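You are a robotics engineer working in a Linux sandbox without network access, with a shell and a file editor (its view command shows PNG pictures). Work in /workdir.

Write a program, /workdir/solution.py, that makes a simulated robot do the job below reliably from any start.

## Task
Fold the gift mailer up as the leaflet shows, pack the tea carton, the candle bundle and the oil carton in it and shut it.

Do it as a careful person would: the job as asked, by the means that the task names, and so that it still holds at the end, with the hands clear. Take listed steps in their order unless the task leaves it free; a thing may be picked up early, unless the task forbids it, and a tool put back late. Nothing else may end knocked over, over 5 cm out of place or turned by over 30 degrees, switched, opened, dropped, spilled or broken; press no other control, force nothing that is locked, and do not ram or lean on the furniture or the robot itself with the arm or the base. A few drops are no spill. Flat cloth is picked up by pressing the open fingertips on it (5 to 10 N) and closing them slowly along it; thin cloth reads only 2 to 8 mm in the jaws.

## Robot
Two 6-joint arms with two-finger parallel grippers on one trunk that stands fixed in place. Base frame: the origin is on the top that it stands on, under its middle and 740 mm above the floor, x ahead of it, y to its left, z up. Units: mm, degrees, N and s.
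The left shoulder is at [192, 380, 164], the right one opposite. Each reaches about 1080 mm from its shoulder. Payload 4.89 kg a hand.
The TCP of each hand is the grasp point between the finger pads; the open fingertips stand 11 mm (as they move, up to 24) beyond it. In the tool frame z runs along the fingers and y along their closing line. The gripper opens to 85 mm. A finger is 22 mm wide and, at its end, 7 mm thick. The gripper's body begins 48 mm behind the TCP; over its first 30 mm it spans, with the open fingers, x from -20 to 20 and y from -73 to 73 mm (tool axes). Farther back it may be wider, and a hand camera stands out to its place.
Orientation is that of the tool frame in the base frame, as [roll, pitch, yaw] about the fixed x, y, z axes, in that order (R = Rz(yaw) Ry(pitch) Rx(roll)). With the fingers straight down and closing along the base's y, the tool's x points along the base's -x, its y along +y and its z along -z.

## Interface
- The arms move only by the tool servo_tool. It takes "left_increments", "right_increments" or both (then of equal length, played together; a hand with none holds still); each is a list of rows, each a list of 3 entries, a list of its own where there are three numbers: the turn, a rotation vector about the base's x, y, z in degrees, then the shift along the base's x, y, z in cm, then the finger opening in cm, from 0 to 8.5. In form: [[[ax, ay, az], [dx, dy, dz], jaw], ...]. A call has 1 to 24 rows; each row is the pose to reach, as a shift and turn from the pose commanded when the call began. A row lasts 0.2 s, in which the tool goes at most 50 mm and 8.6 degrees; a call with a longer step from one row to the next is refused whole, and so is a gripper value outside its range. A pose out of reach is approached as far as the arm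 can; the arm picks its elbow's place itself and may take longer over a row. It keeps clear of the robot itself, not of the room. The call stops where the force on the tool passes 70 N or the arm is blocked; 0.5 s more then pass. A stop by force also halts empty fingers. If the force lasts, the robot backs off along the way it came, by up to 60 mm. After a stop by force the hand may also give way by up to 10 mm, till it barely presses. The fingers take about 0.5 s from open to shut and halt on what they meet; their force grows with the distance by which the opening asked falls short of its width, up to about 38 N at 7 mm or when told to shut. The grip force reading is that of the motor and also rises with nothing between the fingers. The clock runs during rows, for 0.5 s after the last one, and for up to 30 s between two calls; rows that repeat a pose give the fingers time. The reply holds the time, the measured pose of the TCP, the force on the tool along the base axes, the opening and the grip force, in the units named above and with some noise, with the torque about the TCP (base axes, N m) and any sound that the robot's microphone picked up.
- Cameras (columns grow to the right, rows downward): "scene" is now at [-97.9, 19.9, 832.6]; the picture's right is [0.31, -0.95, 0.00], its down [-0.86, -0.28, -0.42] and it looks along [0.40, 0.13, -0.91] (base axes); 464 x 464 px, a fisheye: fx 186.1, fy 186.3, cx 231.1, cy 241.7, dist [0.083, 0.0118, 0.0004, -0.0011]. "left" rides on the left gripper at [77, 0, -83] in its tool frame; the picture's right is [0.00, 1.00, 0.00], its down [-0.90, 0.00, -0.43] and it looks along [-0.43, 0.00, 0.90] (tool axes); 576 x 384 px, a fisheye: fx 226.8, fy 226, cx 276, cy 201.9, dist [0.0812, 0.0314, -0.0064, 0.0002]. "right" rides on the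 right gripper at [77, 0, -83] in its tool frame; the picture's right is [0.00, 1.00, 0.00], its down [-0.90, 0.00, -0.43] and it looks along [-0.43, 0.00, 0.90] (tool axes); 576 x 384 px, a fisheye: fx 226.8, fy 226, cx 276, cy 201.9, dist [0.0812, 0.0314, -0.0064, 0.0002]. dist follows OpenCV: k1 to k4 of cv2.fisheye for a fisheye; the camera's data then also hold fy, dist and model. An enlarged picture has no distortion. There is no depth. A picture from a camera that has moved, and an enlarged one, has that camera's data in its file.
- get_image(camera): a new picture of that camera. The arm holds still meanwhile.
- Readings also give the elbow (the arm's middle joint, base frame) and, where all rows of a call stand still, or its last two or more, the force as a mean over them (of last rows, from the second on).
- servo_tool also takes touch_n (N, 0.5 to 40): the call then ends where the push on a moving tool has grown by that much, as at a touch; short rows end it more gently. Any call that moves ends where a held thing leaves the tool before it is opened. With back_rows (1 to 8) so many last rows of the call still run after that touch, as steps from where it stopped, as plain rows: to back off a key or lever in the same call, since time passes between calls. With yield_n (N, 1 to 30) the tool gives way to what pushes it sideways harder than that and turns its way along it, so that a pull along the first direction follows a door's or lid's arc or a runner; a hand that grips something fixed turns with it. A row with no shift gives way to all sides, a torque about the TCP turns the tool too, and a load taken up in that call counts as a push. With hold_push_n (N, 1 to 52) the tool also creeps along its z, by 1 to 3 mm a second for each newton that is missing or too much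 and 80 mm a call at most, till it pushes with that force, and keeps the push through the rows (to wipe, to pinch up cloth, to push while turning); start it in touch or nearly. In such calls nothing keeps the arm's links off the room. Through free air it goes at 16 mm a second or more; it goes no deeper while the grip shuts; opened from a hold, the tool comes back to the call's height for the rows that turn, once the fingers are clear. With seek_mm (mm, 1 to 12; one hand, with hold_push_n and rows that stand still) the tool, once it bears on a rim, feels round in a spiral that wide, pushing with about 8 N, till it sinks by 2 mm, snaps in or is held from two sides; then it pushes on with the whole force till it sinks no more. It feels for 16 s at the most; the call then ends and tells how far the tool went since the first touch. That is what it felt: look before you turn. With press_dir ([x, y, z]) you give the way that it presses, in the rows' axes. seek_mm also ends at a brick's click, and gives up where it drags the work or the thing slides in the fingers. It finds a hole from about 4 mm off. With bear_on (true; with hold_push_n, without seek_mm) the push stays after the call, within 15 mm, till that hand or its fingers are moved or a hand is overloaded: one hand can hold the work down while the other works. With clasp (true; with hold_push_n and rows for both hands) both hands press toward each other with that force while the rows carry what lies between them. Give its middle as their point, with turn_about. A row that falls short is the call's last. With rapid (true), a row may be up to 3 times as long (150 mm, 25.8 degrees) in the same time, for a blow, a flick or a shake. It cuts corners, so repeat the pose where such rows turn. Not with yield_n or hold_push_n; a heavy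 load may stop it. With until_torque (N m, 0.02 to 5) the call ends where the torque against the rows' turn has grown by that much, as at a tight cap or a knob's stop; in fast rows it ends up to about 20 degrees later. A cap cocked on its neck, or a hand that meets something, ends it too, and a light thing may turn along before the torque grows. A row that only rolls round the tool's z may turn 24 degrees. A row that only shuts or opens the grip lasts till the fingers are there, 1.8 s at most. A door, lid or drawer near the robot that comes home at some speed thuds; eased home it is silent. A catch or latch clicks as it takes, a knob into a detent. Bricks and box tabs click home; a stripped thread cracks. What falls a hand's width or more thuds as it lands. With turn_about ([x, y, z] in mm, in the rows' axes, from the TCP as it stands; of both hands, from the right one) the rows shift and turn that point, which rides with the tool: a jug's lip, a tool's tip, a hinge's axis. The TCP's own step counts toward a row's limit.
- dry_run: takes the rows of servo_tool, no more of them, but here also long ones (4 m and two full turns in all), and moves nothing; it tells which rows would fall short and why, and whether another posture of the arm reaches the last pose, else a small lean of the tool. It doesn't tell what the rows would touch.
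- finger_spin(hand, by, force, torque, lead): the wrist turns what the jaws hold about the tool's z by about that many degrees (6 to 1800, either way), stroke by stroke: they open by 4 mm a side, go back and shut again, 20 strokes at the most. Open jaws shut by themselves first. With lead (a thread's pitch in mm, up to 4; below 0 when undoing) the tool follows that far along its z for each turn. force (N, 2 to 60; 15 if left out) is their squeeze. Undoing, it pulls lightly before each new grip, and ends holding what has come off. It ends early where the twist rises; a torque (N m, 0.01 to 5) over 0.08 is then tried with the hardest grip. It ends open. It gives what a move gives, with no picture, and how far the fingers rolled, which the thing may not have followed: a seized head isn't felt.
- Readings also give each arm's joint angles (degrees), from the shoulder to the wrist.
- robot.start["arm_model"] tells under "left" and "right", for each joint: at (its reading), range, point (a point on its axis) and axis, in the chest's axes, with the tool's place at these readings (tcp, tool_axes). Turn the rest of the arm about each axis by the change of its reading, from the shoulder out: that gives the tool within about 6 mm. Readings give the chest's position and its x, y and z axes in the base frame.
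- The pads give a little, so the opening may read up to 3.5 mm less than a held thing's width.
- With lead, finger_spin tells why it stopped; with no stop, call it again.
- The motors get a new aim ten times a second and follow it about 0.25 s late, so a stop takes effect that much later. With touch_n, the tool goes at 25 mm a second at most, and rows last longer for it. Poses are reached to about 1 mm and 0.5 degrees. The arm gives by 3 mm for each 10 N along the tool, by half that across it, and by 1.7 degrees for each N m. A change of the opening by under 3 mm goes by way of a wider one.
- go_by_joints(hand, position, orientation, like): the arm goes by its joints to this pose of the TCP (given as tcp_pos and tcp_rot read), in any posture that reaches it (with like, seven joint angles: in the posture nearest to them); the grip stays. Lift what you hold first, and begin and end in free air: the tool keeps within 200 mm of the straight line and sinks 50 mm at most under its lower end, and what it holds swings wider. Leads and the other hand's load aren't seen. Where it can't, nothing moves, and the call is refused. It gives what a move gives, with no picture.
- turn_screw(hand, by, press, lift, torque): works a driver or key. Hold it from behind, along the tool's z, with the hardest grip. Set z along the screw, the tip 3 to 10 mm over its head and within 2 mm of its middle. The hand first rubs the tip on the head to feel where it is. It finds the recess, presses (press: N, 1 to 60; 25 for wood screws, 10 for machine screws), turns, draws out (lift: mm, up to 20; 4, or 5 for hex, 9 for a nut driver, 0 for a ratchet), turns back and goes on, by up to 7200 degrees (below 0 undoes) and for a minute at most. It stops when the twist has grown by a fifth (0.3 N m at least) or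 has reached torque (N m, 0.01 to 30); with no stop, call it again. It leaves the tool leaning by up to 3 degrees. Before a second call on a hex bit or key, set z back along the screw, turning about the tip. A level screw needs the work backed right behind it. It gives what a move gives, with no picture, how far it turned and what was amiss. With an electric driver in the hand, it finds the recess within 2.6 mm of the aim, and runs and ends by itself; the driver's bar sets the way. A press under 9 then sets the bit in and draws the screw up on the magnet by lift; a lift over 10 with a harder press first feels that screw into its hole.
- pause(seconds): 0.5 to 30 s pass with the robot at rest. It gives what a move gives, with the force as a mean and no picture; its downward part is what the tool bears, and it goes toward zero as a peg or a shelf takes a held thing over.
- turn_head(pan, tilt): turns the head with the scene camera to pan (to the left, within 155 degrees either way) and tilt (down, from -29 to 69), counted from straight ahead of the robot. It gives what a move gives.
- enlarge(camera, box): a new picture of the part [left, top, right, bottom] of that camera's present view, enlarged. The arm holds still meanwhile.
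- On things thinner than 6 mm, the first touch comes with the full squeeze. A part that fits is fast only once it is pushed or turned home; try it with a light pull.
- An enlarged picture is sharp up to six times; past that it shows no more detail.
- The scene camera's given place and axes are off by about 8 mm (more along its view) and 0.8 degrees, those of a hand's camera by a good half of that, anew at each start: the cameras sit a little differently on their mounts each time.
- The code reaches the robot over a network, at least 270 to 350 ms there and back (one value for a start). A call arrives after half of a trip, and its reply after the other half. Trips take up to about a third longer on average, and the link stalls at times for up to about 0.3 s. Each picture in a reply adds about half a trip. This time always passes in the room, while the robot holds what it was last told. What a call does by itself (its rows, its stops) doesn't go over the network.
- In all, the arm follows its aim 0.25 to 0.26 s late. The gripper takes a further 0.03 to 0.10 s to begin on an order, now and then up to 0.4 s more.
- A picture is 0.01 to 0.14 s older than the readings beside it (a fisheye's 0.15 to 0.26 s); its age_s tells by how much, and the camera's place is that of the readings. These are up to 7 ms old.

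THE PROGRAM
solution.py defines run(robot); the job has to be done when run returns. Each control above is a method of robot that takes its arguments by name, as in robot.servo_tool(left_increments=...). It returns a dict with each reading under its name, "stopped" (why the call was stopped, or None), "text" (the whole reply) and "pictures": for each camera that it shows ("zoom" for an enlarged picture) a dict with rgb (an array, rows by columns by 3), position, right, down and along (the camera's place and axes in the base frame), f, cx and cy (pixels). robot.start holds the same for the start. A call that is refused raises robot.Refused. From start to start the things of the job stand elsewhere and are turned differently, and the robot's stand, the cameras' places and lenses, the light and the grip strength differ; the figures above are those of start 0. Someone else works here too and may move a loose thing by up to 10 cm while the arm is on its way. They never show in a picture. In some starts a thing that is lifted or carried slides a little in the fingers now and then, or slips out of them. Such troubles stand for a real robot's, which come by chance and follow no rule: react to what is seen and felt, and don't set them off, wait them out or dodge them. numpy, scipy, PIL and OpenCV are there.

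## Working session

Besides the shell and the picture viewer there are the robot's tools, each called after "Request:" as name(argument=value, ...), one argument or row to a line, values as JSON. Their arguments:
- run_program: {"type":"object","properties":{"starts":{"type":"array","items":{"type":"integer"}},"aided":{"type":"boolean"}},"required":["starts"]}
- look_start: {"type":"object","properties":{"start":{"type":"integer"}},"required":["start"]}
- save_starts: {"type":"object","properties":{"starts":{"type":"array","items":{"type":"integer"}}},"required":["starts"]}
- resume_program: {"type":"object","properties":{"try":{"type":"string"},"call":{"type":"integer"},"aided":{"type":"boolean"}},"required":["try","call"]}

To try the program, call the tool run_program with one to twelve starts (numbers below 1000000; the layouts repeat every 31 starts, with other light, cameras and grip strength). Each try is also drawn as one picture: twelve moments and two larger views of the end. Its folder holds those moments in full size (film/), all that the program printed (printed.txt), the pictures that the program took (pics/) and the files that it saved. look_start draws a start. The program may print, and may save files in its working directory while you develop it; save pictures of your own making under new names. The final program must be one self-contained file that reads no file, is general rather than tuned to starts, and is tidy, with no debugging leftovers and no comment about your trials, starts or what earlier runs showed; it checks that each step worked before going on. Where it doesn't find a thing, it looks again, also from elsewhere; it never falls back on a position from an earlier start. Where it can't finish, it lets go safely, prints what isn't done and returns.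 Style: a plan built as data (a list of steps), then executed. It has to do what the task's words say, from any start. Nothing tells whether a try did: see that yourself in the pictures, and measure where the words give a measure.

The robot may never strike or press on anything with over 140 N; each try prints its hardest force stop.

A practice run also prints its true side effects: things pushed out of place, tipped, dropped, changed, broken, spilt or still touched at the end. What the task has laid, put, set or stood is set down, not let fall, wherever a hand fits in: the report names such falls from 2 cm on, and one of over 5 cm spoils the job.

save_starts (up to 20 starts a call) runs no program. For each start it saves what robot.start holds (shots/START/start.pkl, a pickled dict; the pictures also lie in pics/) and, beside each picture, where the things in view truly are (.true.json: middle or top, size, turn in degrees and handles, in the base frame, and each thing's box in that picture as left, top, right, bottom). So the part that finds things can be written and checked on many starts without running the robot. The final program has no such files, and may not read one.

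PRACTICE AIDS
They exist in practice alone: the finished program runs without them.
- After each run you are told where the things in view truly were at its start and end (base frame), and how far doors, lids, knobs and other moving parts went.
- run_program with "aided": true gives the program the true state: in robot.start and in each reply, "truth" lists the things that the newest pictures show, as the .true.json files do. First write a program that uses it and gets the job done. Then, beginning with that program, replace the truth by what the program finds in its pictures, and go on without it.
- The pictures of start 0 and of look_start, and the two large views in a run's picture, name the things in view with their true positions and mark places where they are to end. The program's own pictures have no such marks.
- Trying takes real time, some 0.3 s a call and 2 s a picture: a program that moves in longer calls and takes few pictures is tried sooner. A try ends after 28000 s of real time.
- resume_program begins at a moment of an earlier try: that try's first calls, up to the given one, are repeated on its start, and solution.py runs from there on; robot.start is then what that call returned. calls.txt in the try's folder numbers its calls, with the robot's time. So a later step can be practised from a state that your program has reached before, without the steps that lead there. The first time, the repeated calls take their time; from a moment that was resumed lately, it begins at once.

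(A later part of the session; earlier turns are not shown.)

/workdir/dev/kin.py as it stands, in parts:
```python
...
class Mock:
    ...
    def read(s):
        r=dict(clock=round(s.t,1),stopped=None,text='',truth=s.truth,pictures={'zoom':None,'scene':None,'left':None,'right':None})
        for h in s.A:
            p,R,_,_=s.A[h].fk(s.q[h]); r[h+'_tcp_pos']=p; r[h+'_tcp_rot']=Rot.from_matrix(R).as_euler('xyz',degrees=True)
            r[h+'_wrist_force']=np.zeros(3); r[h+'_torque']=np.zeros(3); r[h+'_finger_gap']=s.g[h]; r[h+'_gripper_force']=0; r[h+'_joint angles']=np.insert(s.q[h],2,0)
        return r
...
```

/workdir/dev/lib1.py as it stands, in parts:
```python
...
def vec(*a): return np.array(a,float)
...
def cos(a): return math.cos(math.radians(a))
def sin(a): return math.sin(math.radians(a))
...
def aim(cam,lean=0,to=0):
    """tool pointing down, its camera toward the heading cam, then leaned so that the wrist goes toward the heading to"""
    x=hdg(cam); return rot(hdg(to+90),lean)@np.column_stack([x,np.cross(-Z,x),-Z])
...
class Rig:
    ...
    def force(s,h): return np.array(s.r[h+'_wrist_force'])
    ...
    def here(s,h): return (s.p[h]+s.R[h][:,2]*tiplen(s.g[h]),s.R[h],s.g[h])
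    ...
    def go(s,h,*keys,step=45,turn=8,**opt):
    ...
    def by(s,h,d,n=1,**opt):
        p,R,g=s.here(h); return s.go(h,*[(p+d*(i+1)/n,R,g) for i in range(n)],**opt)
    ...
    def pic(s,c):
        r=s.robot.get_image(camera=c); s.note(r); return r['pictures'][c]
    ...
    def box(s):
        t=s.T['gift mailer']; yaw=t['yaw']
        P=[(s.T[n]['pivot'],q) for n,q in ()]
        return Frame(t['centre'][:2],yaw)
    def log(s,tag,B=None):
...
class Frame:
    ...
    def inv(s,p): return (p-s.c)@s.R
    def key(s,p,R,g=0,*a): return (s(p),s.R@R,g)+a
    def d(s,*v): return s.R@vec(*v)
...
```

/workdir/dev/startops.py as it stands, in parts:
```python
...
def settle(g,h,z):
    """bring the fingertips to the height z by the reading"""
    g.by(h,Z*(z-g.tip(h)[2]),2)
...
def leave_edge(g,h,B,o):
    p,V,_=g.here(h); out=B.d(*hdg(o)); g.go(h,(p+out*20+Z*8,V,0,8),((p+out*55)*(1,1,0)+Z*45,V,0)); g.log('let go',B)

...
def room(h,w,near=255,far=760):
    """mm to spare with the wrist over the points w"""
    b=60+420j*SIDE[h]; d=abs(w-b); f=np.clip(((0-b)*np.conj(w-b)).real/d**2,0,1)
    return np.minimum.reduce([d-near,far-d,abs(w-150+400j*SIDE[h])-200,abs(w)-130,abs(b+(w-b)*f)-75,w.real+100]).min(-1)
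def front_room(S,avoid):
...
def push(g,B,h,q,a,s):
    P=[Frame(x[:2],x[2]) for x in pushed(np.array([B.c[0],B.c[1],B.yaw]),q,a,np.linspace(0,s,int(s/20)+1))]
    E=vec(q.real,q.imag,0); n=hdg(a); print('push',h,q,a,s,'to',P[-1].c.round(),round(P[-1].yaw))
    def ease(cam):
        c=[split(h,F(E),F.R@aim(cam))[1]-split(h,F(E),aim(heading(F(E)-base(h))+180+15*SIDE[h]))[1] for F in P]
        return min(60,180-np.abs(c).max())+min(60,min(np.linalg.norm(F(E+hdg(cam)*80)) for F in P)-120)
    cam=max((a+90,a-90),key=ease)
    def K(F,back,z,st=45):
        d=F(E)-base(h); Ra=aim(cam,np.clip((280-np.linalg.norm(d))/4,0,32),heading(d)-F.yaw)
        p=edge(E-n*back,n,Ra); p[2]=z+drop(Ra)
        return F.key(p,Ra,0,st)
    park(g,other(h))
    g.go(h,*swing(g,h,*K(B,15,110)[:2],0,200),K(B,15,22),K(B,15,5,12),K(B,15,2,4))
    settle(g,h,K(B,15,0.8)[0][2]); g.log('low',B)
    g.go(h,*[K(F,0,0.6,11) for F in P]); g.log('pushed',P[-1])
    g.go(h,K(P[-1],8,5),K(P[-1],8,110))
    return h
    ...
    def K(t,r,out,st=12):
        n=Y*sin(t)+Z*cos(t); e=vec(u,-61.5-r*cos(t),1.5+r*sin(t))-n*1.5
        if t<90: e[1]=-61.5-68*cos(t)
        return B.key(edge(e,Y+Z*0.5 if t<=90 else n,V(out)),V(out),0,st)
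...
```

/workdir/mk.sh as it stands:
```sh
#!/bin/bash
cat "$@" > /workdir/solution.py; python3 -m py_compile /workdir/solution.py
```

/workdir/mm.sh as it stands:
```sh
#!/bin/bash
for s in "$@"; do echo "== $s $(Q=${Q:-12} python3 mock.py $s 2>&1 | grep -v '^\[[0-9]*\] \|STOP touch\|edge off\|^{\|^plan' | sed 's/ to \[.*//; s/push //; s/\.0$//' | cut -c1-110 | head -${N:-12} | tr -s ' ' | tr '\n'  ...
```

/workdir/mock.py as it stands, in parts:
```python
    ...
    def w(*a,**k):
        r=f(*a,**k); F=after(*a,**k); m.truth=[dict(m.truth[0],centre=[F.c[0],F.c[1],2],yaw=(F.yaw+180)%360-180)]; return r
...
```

Request:
run_program(
  starts=[9,22,29],
  aided=true,
)

```text
start 9: the program ran to its end; ended at 43 s after 16 calls; force stops 1, the hardest at 70 N; side effects: gift right inner is still touched; picture: runs/050_start9/film.png
truly, at the start (base frame, mm): gift mailer middle [332.0, 233.0, 2.0], turned 114.0 degrees; tea carton middle [236.0, 669.0, 18.0], turned 79.0 degrees; gift mailer inside top [328.0, 232.0, 3.0], turned 114.0 degrees; candle bundle middle [392.0, 634.0, 18.0], turned 74.0 degrees; oil carton middle [314.0, 652.0, 20.0], turned 79.0 degrees; gift mailer left inner wall middle [416.0, 45.0, 2.0], turned to 0.0 degrees (shut 90.0, open 0.0); gift mailer left wall top middle [401.0, 78.0, 2.0], turned to 0.0 degrees (shut 90.0, open 0.0); gift mailer left outer wall middle [386.0, 112.0, 2.0], turned to 0.0 degrees (shut 90.0, open 0.0); gift mailer left front ear middle [468.0, 160.0, 2.0], turned to -0.0 degrees (shut 90.0, open 0.0); gift mailer left back ear middle [296.0, 83.0, 2.0], turned to 0.0 degrees (shut 90.0, open 0.0); gift mailer front wall middle [418.0, 272.0, 2.0], turned to 0.0 degrees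 (shut 90.0, open 0.0); gift mailer left lid wing middle [204.0, 53.0, 2.0], turned to 0.0 degrees (shut 90.0, open 0.0); gift mailer back wall middle [244.0, 194.0, 2.0], turned to -0.0 degrees (shut 90.0, open 0.0); order board middle [319.0, 651.0, 4.0], turned 77.0 degrees; gift mailer lid middle [159.0, 155.0, 2.0], turned to 0.0 degrees (shut 90.0, open 0.0)
truly, at the end (base frame, mm): gift mailer middle [258.0, 183.0, 2.0], turned 64.0 degrees; tea carton middle [236.0, 669.0, 18.0], turned 79.0 degrees; gift mailer inside top [254.0, 185.0, 3.0], turned 64.0 degrees; candle bundle middle [392.0, 634.0, 18.0], turned 74.0 degrees; oil carton middle [314.0, 652.0, 20.0], turned 79.0 degrees; gift mailer right inner wall middle [347.0, 369.0, 2.0], turned to 0.5 degrees (shut 90.0, open 0.0); gift mailer right wall top middle [331.0, 336.0, 2.0], turned to -0.5 degrees (shut 90.0, open 0.0); gift mailer right outer wall middle [315.0, 302.0, 2.0], turned to 0.0 degrees (shut 90.0, open 0.0); gift mailer right back ear middle [225.0, 334.0, 2.0], turned to 0.0 degrees (shut 90.0, open 0.0); gift mailer right front ear middle [395.0, 253.0, 2.0], turned to 0.0 degrees (shut 90.0, open 0.0); gift mailer right lid wing middle [135.0, 366.0, 2.0], turned to 0.0 degrees (shut 90.0, open 0.0); gift mailer back wall middle [171.0, 224.0, 2.0], turned to -0.0 degrees (shut 90.0, open 0.0); gift mailer front wall middle [344.0, 142.0, 2.0], turned to 0.0 degrees (shut 90.0, open 0.0); gift mailer lid middle [87.0, 265.0, 2.0], turned to 0.0 degrees (shut 90.0, open 0.0); order board middle [319.0, 651.0, 4.0], turned 77.0 degrees; gift mailer left outer wall middle [200.0, 63.0, 2.0], turned to 0.0 degrees (shut 90.0, open 0.0)
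truly, parts that move: gift mailer left inner wall turns from 90 (shut) to 0 (open) degrees: 0 at the start, 0 to 0 on the way, 0 at the end; gift mailer left wall top turns from 90 (shut) to 0 (open) degrees: 0 at the start, 0 to 0 on the way, -0 at the end; gift mailer left outer wall turns from 90 (shut) to 0 (open) degrees: 0 at the start, 0 to 0 on the way, 0 at the end; gift mailer left front ear turns from 90 (shut) to 0 (open) degrees: -0 at the start, -0 to -0 on the way, 0 at the end; gift mailer left back ear turns from 90 (shut) to 0 (open) degrees: 0 at the start, 0 to 0 on the way, 0 at the end; gift mailer front wall turns from 90 (shut) to 0 (open) degrees: 0 at the start, 0 to 0 on the way, 0 at the end; gift mailer left lid wing turns from 90 (shut) to 0 (open) degrees: 0 at the start, 0 to 0 on the way, 0 at the end; gift mailer back wall turns from 90 (shut) to 0 (open) degrees: -0 at the start, -0 to -0 on the way, -0 at the end
[332. 233. 114.] -177
plan 101 2 [281. 128.  43.]
push left (-205-56j) 90 256.0 to [249. 185.   0.] 71
[7] low t=17.3 L:-205.0,-78.3,1.4 F(0.0,0.1,0.0) g0 R:-839.1,408.5,330.4 F(1.1,0.1,-0.2) g0 | 332,233,2 y114 t0 
[9] pushed t=24.2 L:-204.8,-63.2,0.1 F(-0.1,-0.6,-0.7) g0 R:-820.8,-333.7,330.4 F(-0.7,-0.5,0.0) g0 | 242,198,2 y74 t0 
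[242. 198.  74.] -78
plan 53 1 [280. 130.  40.]
push left (205+56j) 270 192.0 to [280. 130.   0.] 40
[15] low t=39.6 L:204.5,77.8,5.1 F(0.6,-0.2,-0.4) g0 R:-847.3,-303.1,330.4 F(-0.5,0.5,0.8) g0 | 242,198,2 y74 t0 
STOP stopped in row 14 (left hand): the force on the tool passed its limit at 70 N (the readings are from after the stop); the commanded pose is now the me
[16] stop t=43.2 L:338.8,363.8,2.8 F(-0.6,-0.7,1.9) g0 R:299.6,-700.1,330.4 F(-0.2,-0.2,0.2) g0 | 258,183,2 y64 t0 RWT=-1
ABORT force

start 22: the program ran to its end; ended at 44 s after 15 calls; force stops 1, the hardest at 70 N; side effects: gift right inner is still touched; picture: runs/050_start22/film.png
truly, at the start (base frame, mm): gift mailer middle [36.0, -175.0, 2.0], turned -80.0 degrees; tea carton middle [418.0, -441.0, 18.0], turned -87.0 degrees; gift mailer inside top [40.0, -174.0, 3.0], turned -80.0 degrees; candle bundle middle [258.0, -443.0, 18.0], turned -92.0 degrees; oil carton middle [338.0, -442.0, 20.0], turned -87.0 degrees; mailer leaflet middle [500.0, -85.0, 133.0], turned -88.0 degrees; gift mailer tuck flap middle [312.0, -129.0, 2.0], turned to -0.0 degrees (shut 90.0, open 0.0); gift mailer lid middle [223.0, -144.0, 2.0], turned to 0.0 degrees (shut 90.0, open 0.0); gift mailer left lid wing middle [205.0, -33.0, 2.0], turned to 0.0 degrees (shut 90.0, open 0.0); gift mailer right lid wing middle [242.0, -254.0, 2.0], turned to 0.0 degrees (shut 90.0, open 0.0)
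truly, at the end (base frame, mm): gift mailer middle [55.0, -78.0, 2.0], turned -21.0 degrees; tea carton middle [418.0, -441.0, 18.0], turned -87.0 degrees; gift mailer inside top [56.0, -74.0, 3.0], turned -21.0 degrees; candle bundle middle [258.0, -443.0, 18.0], turned -92.0 degrees; oil carton middle [338.0, -442.0, 20.0], turned -87.0 degrees; gift mailer right inner wall middle [248.0, -152.0, 2.0], turned to 0.6 degrees (shut 90.0, open 0.0); gift mailer right wall top middle [213.0, -139.0, 2.0], turned to -0.6 degrees (shut 90.0, open 0.0); gift mailer right outer wall middle [178.0, -126.0, 2.0], turned to 0.0 degrees (shut 90.0, open 0.0); gift mailer right front ear middle [135.0, -210.0, 2.0], turned to 0.0 degrees (shut 90.0, open 0.0); gift mailer right back ear middle [203.0, -34.0, 2.0], turned to 0.0 degrees (shut 90.0, open 0.0); gift mailer front wall middle [20.0, -167.0, 2.0], turned to 0.1 degrees (shut 90.0, open 0.0); gift mailer back wall middle [89.0, 11.0, 2.0], turned to -0.1 degrees (shut 90.0, open 0.0); gift mailer right lid wing middle [228.0, 59.0, 2.0], turned to 0.0 degrees (shut 90.0, open 0.0); order board middle [333.0, -442.0, 4.0], turned -89.0 degrees; mailer leaflet middle [500.0, -85.0, 133.0], turned -88.0 degrees; gift mailer lid middle [123.0, 99.0, 2.0], turned to 0.1 degrees (shut 90.0, open 0.0)
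truly, parts that move: gift mailer tuck flap turns from 90 (shut) to 0 (open) degrees: -0 at the start, -0 to -0 on the way, 0 at the end; gift mailer lid turns from 90 (shut) to 0 (open) degrees: 0 at the start, 0 to 0.1 on the way, 0.1 at the end; gift mailer left lid wing turns from 90 (shut) to 0 (open) degrees: 0 at the start, 0 to 0 on the way, 0 at the end; gift mailer right lid wing turns from 90 (shut) to 0 (open) degrees: 0 at the start, 0 to 0 on the way, 0 at the end; gift mailer right back ear turns from 90 (shut) to 0 (open) degrees: 0 at the start, 0 to 0 on the way, 0 at the end; gift mailer back wall turns from 90 (shut) to 0 (open) degrees: -0 at the start, -0.1 to -0 on the way, -0.1 at the end; gift mailer right wall top turns from 90 (shut) to 0 (open) degrees: 0 at the start, -0.7 to 0 on the way, -0.6 at the end; gift mailer right outer wall turns from 90 (shut) to 0 (open) degrees: 0 at the start, 0 to 0 on the way, 0 at the end
[  36. -175.  -80.] -135
plan 196 3 [187.  59.  47.]
push right (137+171j) 147 320.0 to [ 59. -82.   0.] -22
[6] low t=17.6 L:-815.5,412.4,330.9 F(0.4,-0.2,-0.8) g0 R:156.5,160.2,3.6 F(-1.0,-0.5,0.4) g0 | 36,-175,2 y-80 t0 
[8] pushed t=26.1 L:-67.3,815.5,330.9 F(0.5,0.1,-0.3) g0 R:142.0,168.1,0.9 F(0.9,-0.4,1.0) g0 | 53,-81,2 y-23 t0 
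[ 53. -81. -23.] -77
plan 147 2 [184.  58.  46.]
push right (205-56j) 90 256.0 to [100.   3.   0.] 20
[14] low t=42.1 L:-77.2,815.5,330.6 F(0.3,-0.2,0.0) g0 R:206.5,-77.2,1.0 F(-0.1,0.2,-1.0) g0 | 53,-81,2 y-23 t0 
STOP stopped in row 7 (right hand): the force on the tool passed its limit at 70 N (the readings are from after the stop); the commanded pose is now the me
[15] stop t=44.1 L:300.4,699.9,330.6 F(0.8,-0.1,-1.1) g0 R:236.0,-197.6,2.9 F(0.3,0.5,1.2) g0 | 55,-78,2 y-21 t0 RIW=1 RWT=-1
ABORT force

start 29: the program ran to its end; ended at 95 s after 30 calls; force stops 1, the hardest at 70 N; side effects: none; picture: runs/050_start29/film.png
truly, at the start (base frame, mm): gift mailer middle [198.0, 299.0, 2.0], turned -175.0 degrees; tea carton middle [204.0, 659.0, 18.0], turned 75.0 degrees; gift mailer inside top [198.0, 295.0, 3.0], turned -175.0 degrees; candle bundle middle [357.0, 612.0, 18.0], turned 70.0 degrees; oil carton middle [280.0, 635.0, 20.0], turned 75.0 degrees; gift mailer left lid wing middle [327.0, 120.0, 2.0], turned to 0.0 degrees (shut 90.0, open 0.0); order board middle [285.0, 634.0, 4.0], turned 73.0 degrees; gift mailer tuck flap middle [224.0, 21.0, 2.0], turned to -0.0 degrees (shut 90.0, open 0.0); gift mailer left back ear middle [329.0, 217.0, 2.0], turned to 0.0 degrees (shut 90.0, open 0.0); gift mailer lid middle [215.0, 110.0, 2.0], turned to 0.0 degrees (shut 90.0, open 0.0); gift mailer back wall middle [207.0, 204.0, 2.0], turned to -0.0 degrees (shut 90.0, open 0.0); gift mailer left wall top middle [367.0, 315.0, 2.0], turned to 0.0 degrees (shut 90.0, open 0.0); gift mailer left outer wall middle [330.0, 311.0, 2.0], turned to 0.0 degrees (shut 90.0, open 0.0); gift mailer left inner wall middle [404.0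, 318.0, 2.0], turned to 0.0 degrees (shut 90.0, open 0.0); gift mailer right lid wing middle [103.0, 100.0, 2.0], turned to 0.0 degrees (shut 90.0, open 0.0)
truly, at the end (base frame, mm): gift mailer middle [261.0, 53.0, 2.0], turned 98.0 degrees; tea carton middle [204.0, 659.0, 18.0], turned 75.0 degrees; gift mailer inside top [257.0, 53.0, 3.0], turned 98.0 degrees; candle bundle middle [357.0, 612.0, 18.0], turned 70.0 degrees; oil carton middle [280.0, 635.0, 20.0], turned 75.0 degrees; gift mailer right lid wing middle [57.0, 138.0, 2.0], turned to 1.1 degrees (shut 90.0, open 0.0); gift mailer back wall middle [166.0, 40.0, 2.0], turned to -0.0 degrees (shut 90.0, open 0.0); gift mailer lid middle [73.0, 27.0, 2.0], turned to 0.1 degrees (shut 90.0, open 0.0); gift mailer right outer wall middle [242.0, 185.0, 2.0], turned to 0.1 degrees (shut 90.0, open 0.0); gift mailer right inner wall middle [232.0, 258.0, 2.0], turned to 0.0 degrees (shut 90.0, open 0.0); gift mailer tuck flap middle [-16.0, 14.0, 2.0], turned to 0.2 degrees (shut 90.0, open 0.0); gift mailer left lid wing middle [89.0, -85.0, 2.0], turned to 0.1 degrees (shut 90.0, open 0.0); gift mailer left back ear middle [185.0, -81.0, 2.0], turned to 0.0 degrees (shut 90.0, open 0.0); gift mailer right front ear middle [337.0, 188.0, 2.0], turned to 0.1 degrees (shut 90.0, open 0.0); gift mailer front wall middle [355.0, 67.0, 2.0], turned to 0.1 degrees (shut 90.0, open 0.0); gift mailer left outer wall middle [280.0, -78.0, 2.0], turned to -0.0 degrees (shut 90.0, open 0.0)
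truly, parts that move: gift mailer left lid wing turns from 90 (shut) to 0 (open) degrees: 0 at the start, 0 to 0.1 on the way, 0.1 at the end; gift mailer tuck flap turns from 90 (shut) to 0 (open) degrees: -0 at the start, -0 to 0.2 on the way, 0.2 at the end; gift mailer left back ear turns from 90 (shut) to 0 (open) degrees: 0 at the start, 0 to 0 on the way, 0 at the end; gift mailer lid turns from 90 (shut) to 0 (open) degrees: 0 at the start, 0 to 0.1 on the way, 0.1 at the end; gift mailer back wall turns from 90 (shut) to 0 (open) degrees: -0 at the start, -0 to -0 on the way, -0 at the end; gift mailer left wall top turns from 90 (shut) to 0 (open) degrees: 0 at the start, 0 to 0 on the way, -0 at the end; gift mailer left outer wall turns from 90 (shut) to 0 (open) degrees: 0 at the start, 0 to 0 on the way, -0 at the end; gift mailer left inner wall turns from 90 (shut) to 0 (open) degrees: 0 at the start, 0 to 0 on the way, 0 at the end
[ 198.  299. -175.] -390
plan 211 4 [ 182.   -8. -318.]
push left (-205-56j) 90 288.0 to [214. 192.   0.] -223
[5] low t=15.0 L:-205.7,-77.1,0.1 F(-0.8,0.6,0.0) g0 R:-14.8,1005.4,329.7 F(-0.6,-0.3,-0.2) g0 | 198,299,2 y-175 t0 
[7] pushed t=22.7 L:-205.8,-63.5,0.6 F(-0.9,-0.1,-0.7) g0 R:-674.2,592.9,329.7 F(-0.1,-0.1,0.0) g0 | 194,193,2 y140 t0 
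[194. 193. 140.] -255
plan 184 3 [203. -27.  47.]
push left (152+92j) 180 128.0 to [285. 128.   0.] 149
[13] low t=40.6 L:173.3,101.8,4.5 F(-0.7,0.5,-0.7) g0 R:-656.1,616.3,329.3 F(0.2,0.1,-1.3) g0 | 194,193,2 y140 t0 
[14] pushed t=44.5 L:158.2,91.9,2.9 F(0.9,-0.6,6.4) g0 R:-441.3,702.2,329.4 F(0.2,-0.2,-0.9) g0 | 260,159,2 y150 t0 
[259. 159. 150.] -285
plan 179 2 [301. -25.  45.]
push left (-205-56j) 90 288.0 to [211.  63.   0.] 102
[20] low t=61.6 L:-206.5,-77.8,0.8 F(0.4,-0.2,-0.3) g0 R:-465.9,723.8,329.2 F(0.4,0.8,0.2) g0 | 259,159,2 y150 t0 
[22] pushed t=69.4 L:-204.2,-64.1,0.5 F(1.1,-0.7,-1.0) g0 R:-765.5,69.0,329.2 F(0.2,-0.6,-0.3) g0 | 191,78,2 y106 t0 
[191.  78. 106.] -153
plan 125 2 [221.  20.  45.]
push left (117+229j) 245 224.0 to [388.  -2.   0.] 89
[29] low t=89.3 L:125.0,249.8,1.1 F(-0.4,0.5,-1.4) g0 R:-778.9,109.6,329.1 F(-0.0,-0.4,-0.3) g0 | 191,78,2 y106 t0 
STOP stopped in row 23 (left hand): the force on the tool passed its limit at 70 N (the readings are from after the stop); the commanded pose is now the me
[30] stop t=94.6 L:124.2,127.7,3.1 F(0.4,-0.4,0.5) g0 R:300.4,-701.0,329.1 F(-1.0,-0.2,0.7) g0 | 261,53,2 y98 t0 RLWG=1
ABORT force
```

```bash
cd /workdir; python3 - <<'EOF'
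s=open('dev/startops.py').read()
s=s.replace("""K(B,15,5,12),K(B,15,2,4))
    settle(g,h,K(B,15,0.8)[0][2]); g.log('low',B)
    g.go(h,*[K(F,0,0.6,11) for F in P]); g.log('pushed',P[-1])""","""K(B,15,5,12),K(B,15,-1.5,3),K(B,15,-1.5)); g.log('low',B)
    g.go(h,K(B,0,-1.5,5),*[K(F,0,-1.5,11) for F in P]); g.log('pushed',P[-1])""")
s=s.replace("w.real+100]","w.real+70,425-w.real]")
open('dev/startops.py','w').write(s)
EOF
./mk.sh dev/lib1.py dev/ops.py dev/startops.py dev/e4.py
N=14 ./mm.sh 1 3 4 7 9 12 15 16 19 20 29 22 24 6
```

```text
== 1 [315. 292. 89.] -102 left (-205-56j) 90 160 [255. 278. 62.] -43 left (205+56j) 270 128 [276. 230. 39.] 40 
== 3 [272. 383. 94.] -117 left (152-92j) 180 160 [256. 284. 67.] -56 left (205+56j) 270 128 [281. 238. 45.] 30 
== 4 [305. 256. 99.] -132 left (-205-56j) 90 192 [237. 230. 67.] -72 left (205+56j) 270 160 [264. 172. 38.] 47 
== 7 [329. 342. 80.] -75 left (-205-56j) 90 128 [280. 336. 59.] -10 left (205+56j) 270 96 [295. 300. 42.] 32 
== 9 [332. 233. 114.] -177 left (152-92j) 180 96 [349. 175. 98.] -129 left (238+0j) 180 128 [351. 62. 84.] -86 left (-205-56j) 90 256 [254. 62. 41.] 42 
== 12 [326. 399. 77.] -85 left (-205-56j) 90 96 [289. 395. 61.] -34 left (205+56j) 270 96 [306. 359. 44.] 5 
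== 15 [310. 286. 100.] -135 left (-205-56j) 90 192 [242. 259. 68.] -72 left (205+56j) 270 160 [271. 201. 39.] 41 
== 16 [251. 420. 160.] -315 left (152-92j) 180 288 [378. 298. 112.] -171 left (-137+171j) 33 96 [351. 310. 95.] -119 left (205+56j) 270 128 [394. 280. 72.] -116 left (-205-56j) 90 224 [310. 294. 35.] 31 
== 19 [234. 363. 120.] -195 left (82+288j) 180 64 [239. 356. 131.] -227 left (152-92j) 180 256 [291. 207. 88.] -99 left (152-92j) 180 288 [215. 48. 40.] 36 
== 20 [348. 237. 106.] -153 left (152+92j) 180 160 [399. 108. 117.] -186 left (-137+171j) 33 192 [347. 135. 82.] -81 left (-205-56j) 90 224 [262. 133. 45.] 30 
== 29 [ 198. 299. -175.] -390 left (137+171j) 147 32 [ 205. 292. -169.] -402 left (-70-128j) 90 256 [221. 99. 159.] -310 left (152-92j) 180 256 [337. -8. 116.] -183 right (-146+200j) 0 160 [326. 42. 89.] -103 right (-205-56j) 90 288 [218. 37. 41.] 41 
== 22 [ 36. -175. -80.] -135 right (137+171j) 147 320 [ 59. -82. -22.] -71 right (205-56j) 90 256  !! 10: right elbow 2  !! 11: right elbow 1  !! 12: right elbow 2 [104. 3. 21.] -34 right (-152-92j) 0 160 [187. 59. 47.] 22 
== 24 [ 54. -183. -101.] -198 right (82+288j) 180 128 [ 54. -166. -80.] -133 right (137+171j) 147 288 [ 78. -83. -27.] -62 right (30-128j) 90 320 [185. 197. -6.] 12 
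== 6 [ 107. -189. -85.] -150 right (152+92j) 180 96 [ 95. -106. -78.] -129 right (137+171j) 147 256 [119. -32. -32.] -38 right (30-128j) 90 256  !! 15: right elbow 2 [230. 181. -15.] 32 
```

Request:
run_program(
  starts=[9,22],
  aided=true,
)

```text
start 9: the program ran to its end; ended at 151 s after 50 calls; force stops 0; side effects: gift is still touched; pressed on wally- with the arm or base; picture: runs/051_start9/film.png
truly, at the start (base frame, mm): gift mailer middle [332.0, 233.0, 2.0], turned 114.0 degrees; tea carton middle [236.0, 669.0, 18.0], turned 79.0 degrees; gift mailer inside top [328.0, 232.0, 3.0], turned 114.0 degrees; candle bundle middle [392.0, 634.0, 18.0], turned 74.0 degrees; oil carton middle [314.0, 652.0, 20.0], turned 79.0 degrees; gift mailer left inner wall middle [416.0, 45.0, 2.0], turned to 0.0 degrees (shut 90.0, open 0.0); gift mailer left wall top middle [401.0, 78.0, 2.0], turned to 0.0 degrees (shut 90.0, open 0.0); gift mailer left outer wall middle [386.0, 112.0, 2.0], turned to 0.0 degrees (shut 90.0, open 0.0); gift mailer left front ear middle [468.0, 160.0, 2.0], turned to -0.0 degrees (shut 90.0, open 0.0); gift mailer left back ear middle [296.0, 83.0, 2.0], turned to 0.0 degrees (shut 90.0, open 0.0); gift mailer front wall middle [418.0, 272.0, 2.0], turned to 0.0 degrees (shut 90.0, open 0.0); gift mailer left lid wing middle [204.0, 53.0, 2.0], turned to 0.0 degrees (shut 90.0, open 0.0); gift mailer back wall middle [244.0, 194.0, 2.0], turned to -0.0 degrees (shut 90.0, open 0.0); order board middle [319.0, 651.0, 4.0], turned 77.0 degrees; gift mailer lid middle [159.0, 155.0, 2.0], turned to 0.0 degrees (shut 90.0, open 0.0)
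truly, at the end (base frame, mm): gift mailer middle [267.0, 87.0, 2.0], turned 44.0 degrees; tea carton middle [236.0, 669.0, 18.0], turned 79.0 degrees; gift mailer inside top [264.0, 90.0, 3.0], turned 44.0 degrees; candle bundle middle [392.0, 634.0, 18.0], turned 74.0 degrees; oil carton middle [314.0, 652.0, 20.0], turned 79.0 degrees; gift mailer lid middle [136.0, 223.0, 2.0], turned to 0.0 degrees (shut 90.0, open 0.0); gift mailer front wall middle [332.0, 19.0, 11.0], turned to 16.0 degrees (shut 90.0, open 0.0); gift mailer back wall middle [201.0, 156.0, 2.0], turned to -0.0 degrees (shut 90.0, open 0.0); gift mailer left lid wing middle [54.0, 146.0, 2.0], turned to 0.0 degrees (shut 90.0, open 0.0); gift mailer left front ear middle [243.0, -65.0, 11.0], turned to 0.0 degrees (shut 90.0, open 0.0); gift mailer left outer wall middle [172.0, -5.0, 2.0], turned to 0.1 degrees (shut 90.0, open 0.0); gift mailer left back ear middle [113.0, 70.0, 2.0], turned to 0.1 degrees (shut 90.0, open 0.0); gift mailer tuck flap middle [73.0, 288.0, 2.0], turned to -0.0 degrees (shut 90.0, open 0.0); gift mailer left wall top middle [145.0, -31.0, 2.0], turned to -0.0 degrees (shut 90.0, open 0.0); gift mailer right lid wing middle [216.0, 302.0, 2.0], turned to 0.0 degrees (shut 90.0, open 0.0); gift mailer right front ear middle [420.0, 105.0, 11.0], turned to 0.1 degrees (shut 90.0, open 0.0)
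truly, parts that move: gift mailer left inner wall turns from 90 (shut) to 0 (open) degrees: 0 at the start, 0 to 0 on the way, -0 at the end; gift mailer left wall top turns from 90 (shut) to 0 (open) degrees: 0 at the start, 0 to 0 on the way, -0 at the end; gift mailer left outer wall turns from 90 (shut) to 0 (open) degrees: 0 at the start, 0 to 0.1 on the way, 0.1 at the end; gift mailer left front ear turns from 90 (shut) to 0 (open) degrees: -0 at the start, -0 to -0 on the way, 0 at the end; gift mailer left back ear turns from 90 (shut) to 0 (open) degrees: 0 at the start, 0 to 0.1 on the way, 0.1 at the end; gift mailer front wall turns from 90 (shut) to 0 (open) degrees: 0 at the start, 0 to 16.1 on the way, 16 at the end; gift mailer left lid wing turns from 90 (shut) to 0 (open) degrees: 0 at the start, 0 to 0 on the way, 0 at the end; gift mailer back wall turns from 90 (shut) to 0 (open) degrees: -0 at the start, -0 to -0 on the way, -0 at the end
ld t=74.0 L:43.7,25.5,6.9 F(-5.9,6.8,38.7) g0 R:-30.1,-170.0,129.6 F(-1.4,0.3,0.4) g0 | 267,87,2 y44 t0 
[27] low t=77.3 L:43.8,25.4,6.9 F(-5.7,7.2,41.7) g0 R:-30.2,-149.1,1.1 F(-0.1,0.4,0.0) g0 | 267,87,2 y44 t0 
STOP stopped in row 15 (right hand): the force on the tool changed by as much as was asked; the commanded pose now lies on the row's line, as far along as 
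[28] touch t=81.1 L:43.8,25.4,6.9 F(-6.4,6.7,42.2) g0 R:-29.7,-134.0,2.5 F(0.6,-0.6,2.5) g0 | 267,87,2 y44 t0 
edge off -0.7
[29] edge t=83.2 L:43.9,25.3,6.9 F(-6.0,6.6,42.6) g0 R:-30.0,-134.7,-0.1 F(-1.2,-10.1,5.3) g0 | 267,87,2 y44 t0 
[30] lifted t=88.7 L:44.1,25.5,6.8 F(-5.1,7.8,41.5) g0 R:-30.2,-99.6,52.6 F(-0.1,-0.0,0.2) g0 | 267,88,2 y44 t0 FW=16
[31] up t=90.9 L:44.0,24.7,6.9 F(-6.2,8.0,40.9) g0 R:-29.2,-70.4,53.8 F(0.1,0.1,-0.3) g0 | 267,88,2 y44 t0 FW=16
[32] over short -3.2 t=95.6 L:44.2,24.6,6.9 F(-5.5,8.0,41.0) g0 R:-30.5,-10.8,26.6 F(0.4,-0.2,-0.6) g0 | 267,88,2 y44 t0 FW=16
[33] dwell t=101.5 L:44.4,24.4,6.6 F(-4.3,6.9,41.8) g0 R:-30.5,-10.8,26.7 F(0.1,0.3,-0.5) g0 | 267,87,2 y44 t0 FW=16
[35] off t=105.2 L:44.4,24.3,6.6 F(-5.1,5.8,41.5) g0 R:-39.7,-96.5,161.2 F(-0.6,0.6,-0.5) g0 | 267,87,2 y44 t0 FW=16
[41] pinched t=123.5 L:70.5,-62.3,35.4 F(-0.3,-0.0,-0.1) g0 R:-523.2,-587.0,329.9 F(0.1,-0.4,-0.4) g0 | 267,87,2 y44 t0 FW=16
[42] carried t=127.2 L:68.6,-62.1,36.2 F(0.6,-1.0,-0.5) g0 R:8.4,-683.6,329.9 F(0.2,-0.5,-0.3) g0 | 267,87,2 y44 t0 FW=16
[43] released t=129.8 L:69.5,-61.1,160.6 F(0.8,0.4,-0.4) g45 R:8.4,-683.5,329.8 F(-0.3,0.1,0.1) g0 | 267,87,2 y44 t0 FW=16
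SHORT left hand out of reach, approached as far as the arm can row 22 (row 22: the arm would meet the robot's body; short by 26.0 mm and 0.0 degrees)
STOP stopped in row 22 (left hand): the arm was blocked (upper arm on something outside); the commanded pose is now the measured one
[47] hold t=141.2 L:-36.0,177.5,251.6 F(0.3,0.1,0.3) g0 R:-35.0,-37.1,5.4 F(-8.6,2.2,37.1) g0 | 267,88,2 y44 t0 FW=16
STOP stopped in row 2 (left hand): the arm was blocked (upper arm on something outside); the commanded pose is now the measured one
SHORT left hand out of reach, approached as far as the arm can row 6 (row 6: the arm would meet the robot's body; short by 15.0 mm and 0.0 degrees)
[49] low t=145.3 L:-35.1,179.9,19.3 F(-0.5,0.5,0.1) g0 R:-35.1,-37.0,6.3 F(-0.2,0.7,3.7) g0 | 267,87,2 y44 t0 FW=16
[50] touch t=150.5 L:-35.5,153.4,19.3 F(0.8,0.6,-0.9) g0 R:-35.1,-37.0,6.3 F(-0.6,0.5,4.4) g0 | 267,87,2 y44 t0 FW=16
ABORT no edge

start 22: the program ran to its end; ended at 21 s after 7 calls; force stops 1, the hardest at 70 N; side effects: none; picture: runs/051_start22/film.png
truly, at the start (base frame, mm): gift mailer middle [36.0, -175.0, 2.0], turned -80.0 degrees; tea carton middle [418.0, -441.0, 18.0], turned -87.0 degrees; gift mailer inside top [40.0, -174.0, 3.0], turned -80.0 degrees; candle bundle middle [258.0, -443.0, 18.0], turned -92.0 degrees; oil carton middle [338.0, -442.0, 20.0], turned -87.0 degrees; mailer leaflet middle [500.0, -85.0, 133.0], turned -88.0 degrees; gift mailer tuck flap middle [312.0, -129.0, 2.0], turned to -0.0 degrees (shut 90.0, open 0.0); gift mailer lid middle [223.0, -144.0, 2.0], turned to 0.0 degrees (shut 90.0, open 0.0); gift mailer left lid wing middle [205.0, -33.0, 2.0], turned to 0.0 degrees (shut 90.0, open 0.0); gift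 mailer right lid wing middle [242.0, -254.0, 2.0], turned to 0.0 degrees (shut 90.0, open 0.0)
truly, at the end (base frame, mm): gift mailer middle [43.0, -163.0, 2.0], turned -73.0 degrees; tea carton middle [418.0, -441.0, 18.0], turned -87.0 degrees; gift mailer inside top [46.0, -162.0, 3.0], turned -73.0 degrees; candle bundle middle [258.0, -443.0, 18.0], turned -92.0 degrees; oil carton middle [338.0, -442.0, 20.0], turned -87.0 degrees; gift mailer right lid wing middle [257.0, -215.0, 2.0], turned to 0.0 degrees (shut 90.0, open 0.0); gift mailer right back ear middle [169.0, -253.0, 2.0], turned to 0.0 degrees (shut 90.0, open 0.0); gift mailer lid middle [224.0, -107.0, 2.0], turned to -0.0 degrees (shut 90.0, open 0.0); gift mailer back wall middle [134.0, -135.0, 2.0], turned to -0.0 degrees (shut 90.0, open 0.0); gift mailer right outer wall middle [82.0, -290.0, 2.0], turned to -0.0 degrees (shut 90.0, open 0.0); gift mailer right wall top middle [93.0, -326.0, 2.0], turned to 0.0 degrees (shut 90.0, open 0.0); gift mailer right inner wall middle [103.0, -361.0, 2.0], turned to 0.0 degrees (shut 90.0, open 0.0); gift mailer tuck flap middle [310.0, -81.0, 2.0], turned to 0.0 degrees (shut 90.0, open 0.0); order board middle [333.0, -442.0, 4.0], turned -89.0 degrees; gift mailer left lid wing middle [191.0, 0.0, 2.0], turned to 0.0 degrees (shut 90.0, open 0.0); gift mailer right front ear middle [-11.0, -308.0, 2.0], turned to 0.0 degrees (shut 90.0, open 0.0)
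truly, parts that move: gift mailer tuck flap turns from 90 (shut) to 0 (open) degrees: -0 at the start, -0 to -0 on the way, 0 at the end; gift mailer lid turns from 90 (shut) to 0 (open) degrees: 0 at the start, 0 to 0 on the way, -0 at the end; gift mailer left lid wing turns from 90 (shut) to 0 (open) degrees: 0 at the start, 0 to 0 on the way, 0 at the end; gift mailer right lid wing turns from 90 (shut) to 0 (open) degrees: 0 at the start, 0 to 0 on the way, 0 at the end; gift mailer right back ear turns from 90 (shut) to 0 (open) degrees: 0 at the start, 0 to 0 on the way, 0 at the end; gift mailer back wall turns from 90 (shut) to 0 (open) degrees: -0 at the start, -0 to -0 on the way, -0 at the end; gift mailer right outer wall turns from 90 (shut) to 0 (open) degrees: 0 at the start, 0 to 0 on the way, -0 at the end; gift mailer right wall top turns from 90 (shut) to 0 (open) degrees: 0 at the start, 0 to 0 on the way, 0 at the end
[  36. -175.  -80.] -135
plan 196 3 [187.  59.  47.]
push right (137+171j) 147 320.0 to [ 59. -82.   0.] -22
[6] low t=17.9 L:-815.6,412.6,330.5 F(0.5,-1.0,0.9) g0 R:155.5,160.0,2.0 F(0.0,-2.7,8.6) g0 | 36,-175,2 y-80 t0 
STOP stopped in row 9 (right hand): the force on the tool passed its limit at 70 N (the readings are from after the stop); the commanded pose is now the me
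[7] stop t=20.5 L:300.7,700.0,330.6 F(0.2,-0.7,0.9) g0 R:243.8,-256.8,1.0 F(0.5,0.7,0.3) g0 | 43,-163,2 y-73 t0 
ABORT force
```

```bash
cd /workdir; head -16 runs/051_start9/printed.txt | cut -c1-150; grep -h "^7\b\|^ *7 " runs/051_start22/calls.txt | cut -c1-400; tail -3 runs/051_start22/calls.txt | cut -c1-300
```

```text
[332. 233. 114.] -177
plan 159 3 [262.  35.  43.]
push left (152-92j) 180 96.0 to [349. 175.   0.] 98
[5] low t=14.5 L:174.1,-92.1,-0.2 F(0.8,0.1,3.7) g0 R:-839.2,409.0,330.9 F(-0.2,0.2,0.5) g0 | 332,233,2 y114 t0 
[6] pushed t=18.7 L:159.7,-92.3,2.6 F(5.1,4.3,14.8) g0 R:-859.5,171.4,330.9 F(0.1,0.3,-0.1) g0 | 350,186,2 y101 t0 
[350. 187. 101.] -138
plan 106 2 [266.  20.  42.]
push left (238+0j) 180 192.0 to [351.  18.   0.] 80
[10] low t=30.3 L:259.4,-0.6,1.5 F(-1.6,1.0,6.2) g0 R:-861.1,218.6,330.8 F(-0.2,0.4,1.3) g0 | 350,187,2 y101 t0 
[11] pushed t=35.5 L:245.5,-1.5,2.6 F(4.6,2.1,15.6) g0 R:-715.3,-79.6,330.9 F(-0.4,0.7,-0.5) g0 | 361,70,2 y84 t0 
[361.  71.  84.] -95
plan 60 1 [265.  71.  41.]
push left (-205-56j) 90 256.0 to [265.  71.   0.] 41
[16] low t=51.6 L:-206.2,-78.7,-0.0 F(-0.7,0.9,4.0) g0 R:-773.0,-19.8,330.9 F(0.2,0.2,-0.9) g0 | 361,71,2 y84 t0 
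[18] pushed t=59.0 L:-204.9,-63.6,-0.0 F(1.6,-2.4,5.6) g0 R:-481.2,-603.0,330.9 F(-0.5,0.3,0.6) g0 | 267,87,2 y44 t0 
SHORT left hand out of reach, approached as far as the arm can row 4 (row 4: the arm would meet the other arm; short by 17.0 mm and 0.0 degrees)
7 20.5 s servo_tool
5 16.4 s servo_tool
6 17.9 s servo_tool
7 20.5 s servo_tool
```

```bash
cd /workdir; sed -n 20,28p runs/051_start9/calls.txt; cat > dev/e7.py <<'EOF'
def run(robot):
    g=Rig(robot)
    try: job(g)
    except Abort as e: print('ABORT',e)
def job(g):
    g.pic('scene'); B=g.box(); h=R; V=aim(180); O=-Y; out=B.d(*O); F=11; Lf=67
    P=vec(-30,-148,0)
    g.go(h,B.key(P+Z*22,V),B.key(P+Z*5,V,0,12),B.key(P+Z*2.0,V,0,4))
    settle(g,h,0.4); g.log('low',B)
    why=g.by(h,-out*26,22,touch_n=4); g.log('touch',B)
    f=g.force(h)@out
    g.by(h,-out*(F-f)/2.6,2); g.log('edge',B)
    c0=B.inv(g.here(h)[0]); print(c0)
    C=lambda t:c0+Z*Lf*sin(t)-O*Lf*(1-cos(t))
    for a,b,n in ((0,16,3),(16,28,2),(28,40,2),(40,52,2)):
        g.go(h,*[B.key(C(t),V,0) for t in np.linspace(a,b,n+1)[1:]]); g.log(f'lift{b}',B)
    leave_edge(g,h,B,-90)
EOF
./mk.sh dev/lib1.py dev/ops.py dev/startops.py dev/e7.py
```

```text
20 62.3 s servo_tool
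21 64.3 s servo_tool
22 64.7 s get_image
23 70.3 s servo_tool
24 72.3 s servo_tool
25 74.0 s servo_tool
26 76.1 s servo_tool
27 77.3 s servo_tool
28 81.1 s servo_tool
```

Request:
resume_program(
  try="051_start9",
  call=24,
  aided=true,
)

```text
start 9: the program ran to its end; ended at 90 s after 10 calls; force stops 0; side effects: none; picture: runs/052_start9/film.png
truly, at the start (base frame, mm): gift mailer middle [332.0, 233.0, 2.0], turned 114.0 degrees; tea carton middle [236.0, 669.0, 18.0], turned 79.0 degrees; gift mailer inside top [328.0, 232.0, 3.0], turned 114.0 degrees; candle bundle middle [392.0, 634.0, 18.0], turned 74.0 degrees; oil carton middle [314.0, 652.0, 20.0], turned 79.0 degrees; gift mailer left inner wall middle [416.0, 45.0, 2.0], turned to 0.0 degrees (shut 90.0, open 0.0); gift mailer left wall top middle [401.0, 78.0, 2.0], turned to 0.0 degrees (shut 90.0, open 0.0); gift mailer left outer wall middle [386.0, 112.0, 2.0], turned to 0.0 degrees (shut 90.0, open 0.0); gift mailer left front ear middle [468.0, 160.0, 2.0], turned to -0.0 degrees (shut 90.0, open 0.0); gift mailer left back ear middle [296.0, 83.0, 2.0], turned to 0.0 degrees (shut 90.0, open 0.0); gift mailer front wall middle [418.0, 272.0, 2.0], turned to 0.0 degrees (shut 90.0, open 0.0); gift mailer left lid wing middle [204.0, 53.0, 2.0], turned to 0.0 degrees (shut 90.0, open 0.0); gift mailer back wall middle [244.0, 194.0, 2.0], turned to -0.0 degrees (shut 90.0, open 0.0); order board middle [319.0, 651.0, 4.0], turned 77.0 degrees; gift mailer lid middle [159.0, 155.0, 2.0], turned to 0.0 degrees (shut 90.0, open 0.0)
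truly, at the end (base frame, mm): gift mailer middle [257.0, 98.0, 2.0], turned 44.0 degrees; tea carton middle [236.0, 669.0, 18.0], turned 79.0 degrees; gift mailer inside top [255.0, 101.0, 3.0], turned 44.0 degrees; candle bundle middle [392.0, 634.0, 18.0], turned 74.0 degrees; oil carton middle [314.0, 652.0, 20.0], turned 79.0 degrees; gift mailer right outer wall middle [353.0, 189.0, 2.0], turned to 0.0 degrees (shut 90.0, open 0.0); gift mailer front wall middle [323.0, 29.0, 2.0], turned to -0.2 degrees (shut 90.0, open 0.0); gift mailer back wall middle [191.0, 167.0, 2.0], turned to 0.1 degrees (shut 90.0, open 0.0); gift mailer right back ear middle [281.0, 251.0, 2.0], turned to 0.0 degrees (shut 90.0, open 0.0); gift mailer right wall top middle [380.0, 215.0, 2.0], turned to -0.2 degrees (shut 90.0, open 0.0); gift mailer right front ear middle [411.0, 115.0, 2.0], turned to 0.1 degrees (shut 90.0, open 0.0); gift mailer left front ear middle [234.0, -55.0, 2.0], turned to 0.0 degrees (shut 90.0, open 0.0); gift mailer right inner wall middle [407.0, 241.0, 2.0], turned to 0.2 degrees (shut 90.0, open 0.0); gift mailer lid middle [126.0, 235.0, 2.0], turned to 0.0 degrees (shut 90.0, open 0.0); gift mailer right lid wing middle [207.0, 313.0, 2.0], turned to 0.0 degrees (shut 90.0, open 0.0); gift mailer left outer wall middle [162.0, 6.0, 2.0], turned to 0.0 degrees (shut 90.0, open 0.0)
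truly, parts that move: gift mailer left inner wall turns from 90 (shut) to 0 (open) degrees: 0 at the start, 0 to 0 on the way, -0 at the end; gift mailer left wall top turns from 90 (shut) to 0 (open) degrees: 0 at the start, 0 to 0 on the way, -0 at the end; gift mailer left outer wall turns from 90 (shut) to 0 (open) degrees: 0 at the start, 0 to 0 on the way, 0 at the end; gift mailer left front ear turns from 90 (shut) to 0 (open) degrees: -0 at the start, -0 to -0 on the way, 0 at the end; gift mailer left back ear turns from 90 (shut) to 0 (open) degrees: 0 at the start, 0 to 0 on the way, 0 at the end; gift mailer front wall turns from 90 (shut) to 0 (open) degrees: 0 at the start, -0.2 to 0.1 on the way, -0.2 at the end; gift mailer left lid wing turns from 90 (shut) to 0 (open) degrees: 0 at the start, 0 to 0 on the way, 0 at the end; gift mailer back wall turns from 90 (shut) to 0 (open) degrees: -0 at the start, -0 to 0.1 on the way, 0.1 at the end
[3] low t=76.2 L:43.7,25.6,12.6 F(-0.1,0.2,0.2) g0 R:-29.7,-147.4,0.8 F(0.9,-0.5,1.0) g0 | 267,87,2 y44 t0 
[4] touch t=81.4 L:43.7,25.6,12.6 F(0.2,-0.3,-0.3) g0 R:-29.3,-122.9,1.8 F(-0.4,-1.7,3.8) g0 | 259,96,2 y44 t0 
[5] edge t=82.7 L:43.7,25.6,12.6 F(0.2,-0.5,0.1) g0 R:-29.2,-118.9,2.6 F(-0.6,-3.2,5.2) g0 | 257,98,2 y44 t0 
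[ -29.57267579 -117.99913091    0.4       ]
[6] lift16 t=84.2 L:43.6,25.5,12.5 F(0.1,-0.4,0.4) g0 R:-30.0,-116.2,18.7 F(-0.1,0.1,0.2) g0 | 257,98,2 y44 t0 
[7] lift28 t=85.4 L:43.7,25.6,12.6 F(0.4,0.4,-0.7) g0 R:-28.5,-110.3,32.0 F(0.3,0.3,-0.1) g0 | 257,98,2 y44 t0 
[8] lift40 t=86.7 L:43.7,25.6,12.6 F(-0.4,-1.3,-0.2) g0 R:-30.0,-101.5,43.4 F(0.1,0.2,-0.2) g0 | 257,98,2 y44 t0 
[9] lift52 t=87.9 L:43.7,25.6,12.5 F(0.3,-0.3,-0.6) g0 R:-30.0,-93.2,52.7 F(0.1,0.1,0.5) g0 | 257,98,2 y44 t0 
[10] let go t=89.5 L:43.6,25.7,12.6 F(-0.0,0.6,0.3) g0 R:-30.4,-148.5,45.8 F(0.6,0.0,-0.1) g0 | 257,98,2 y44 t0
```

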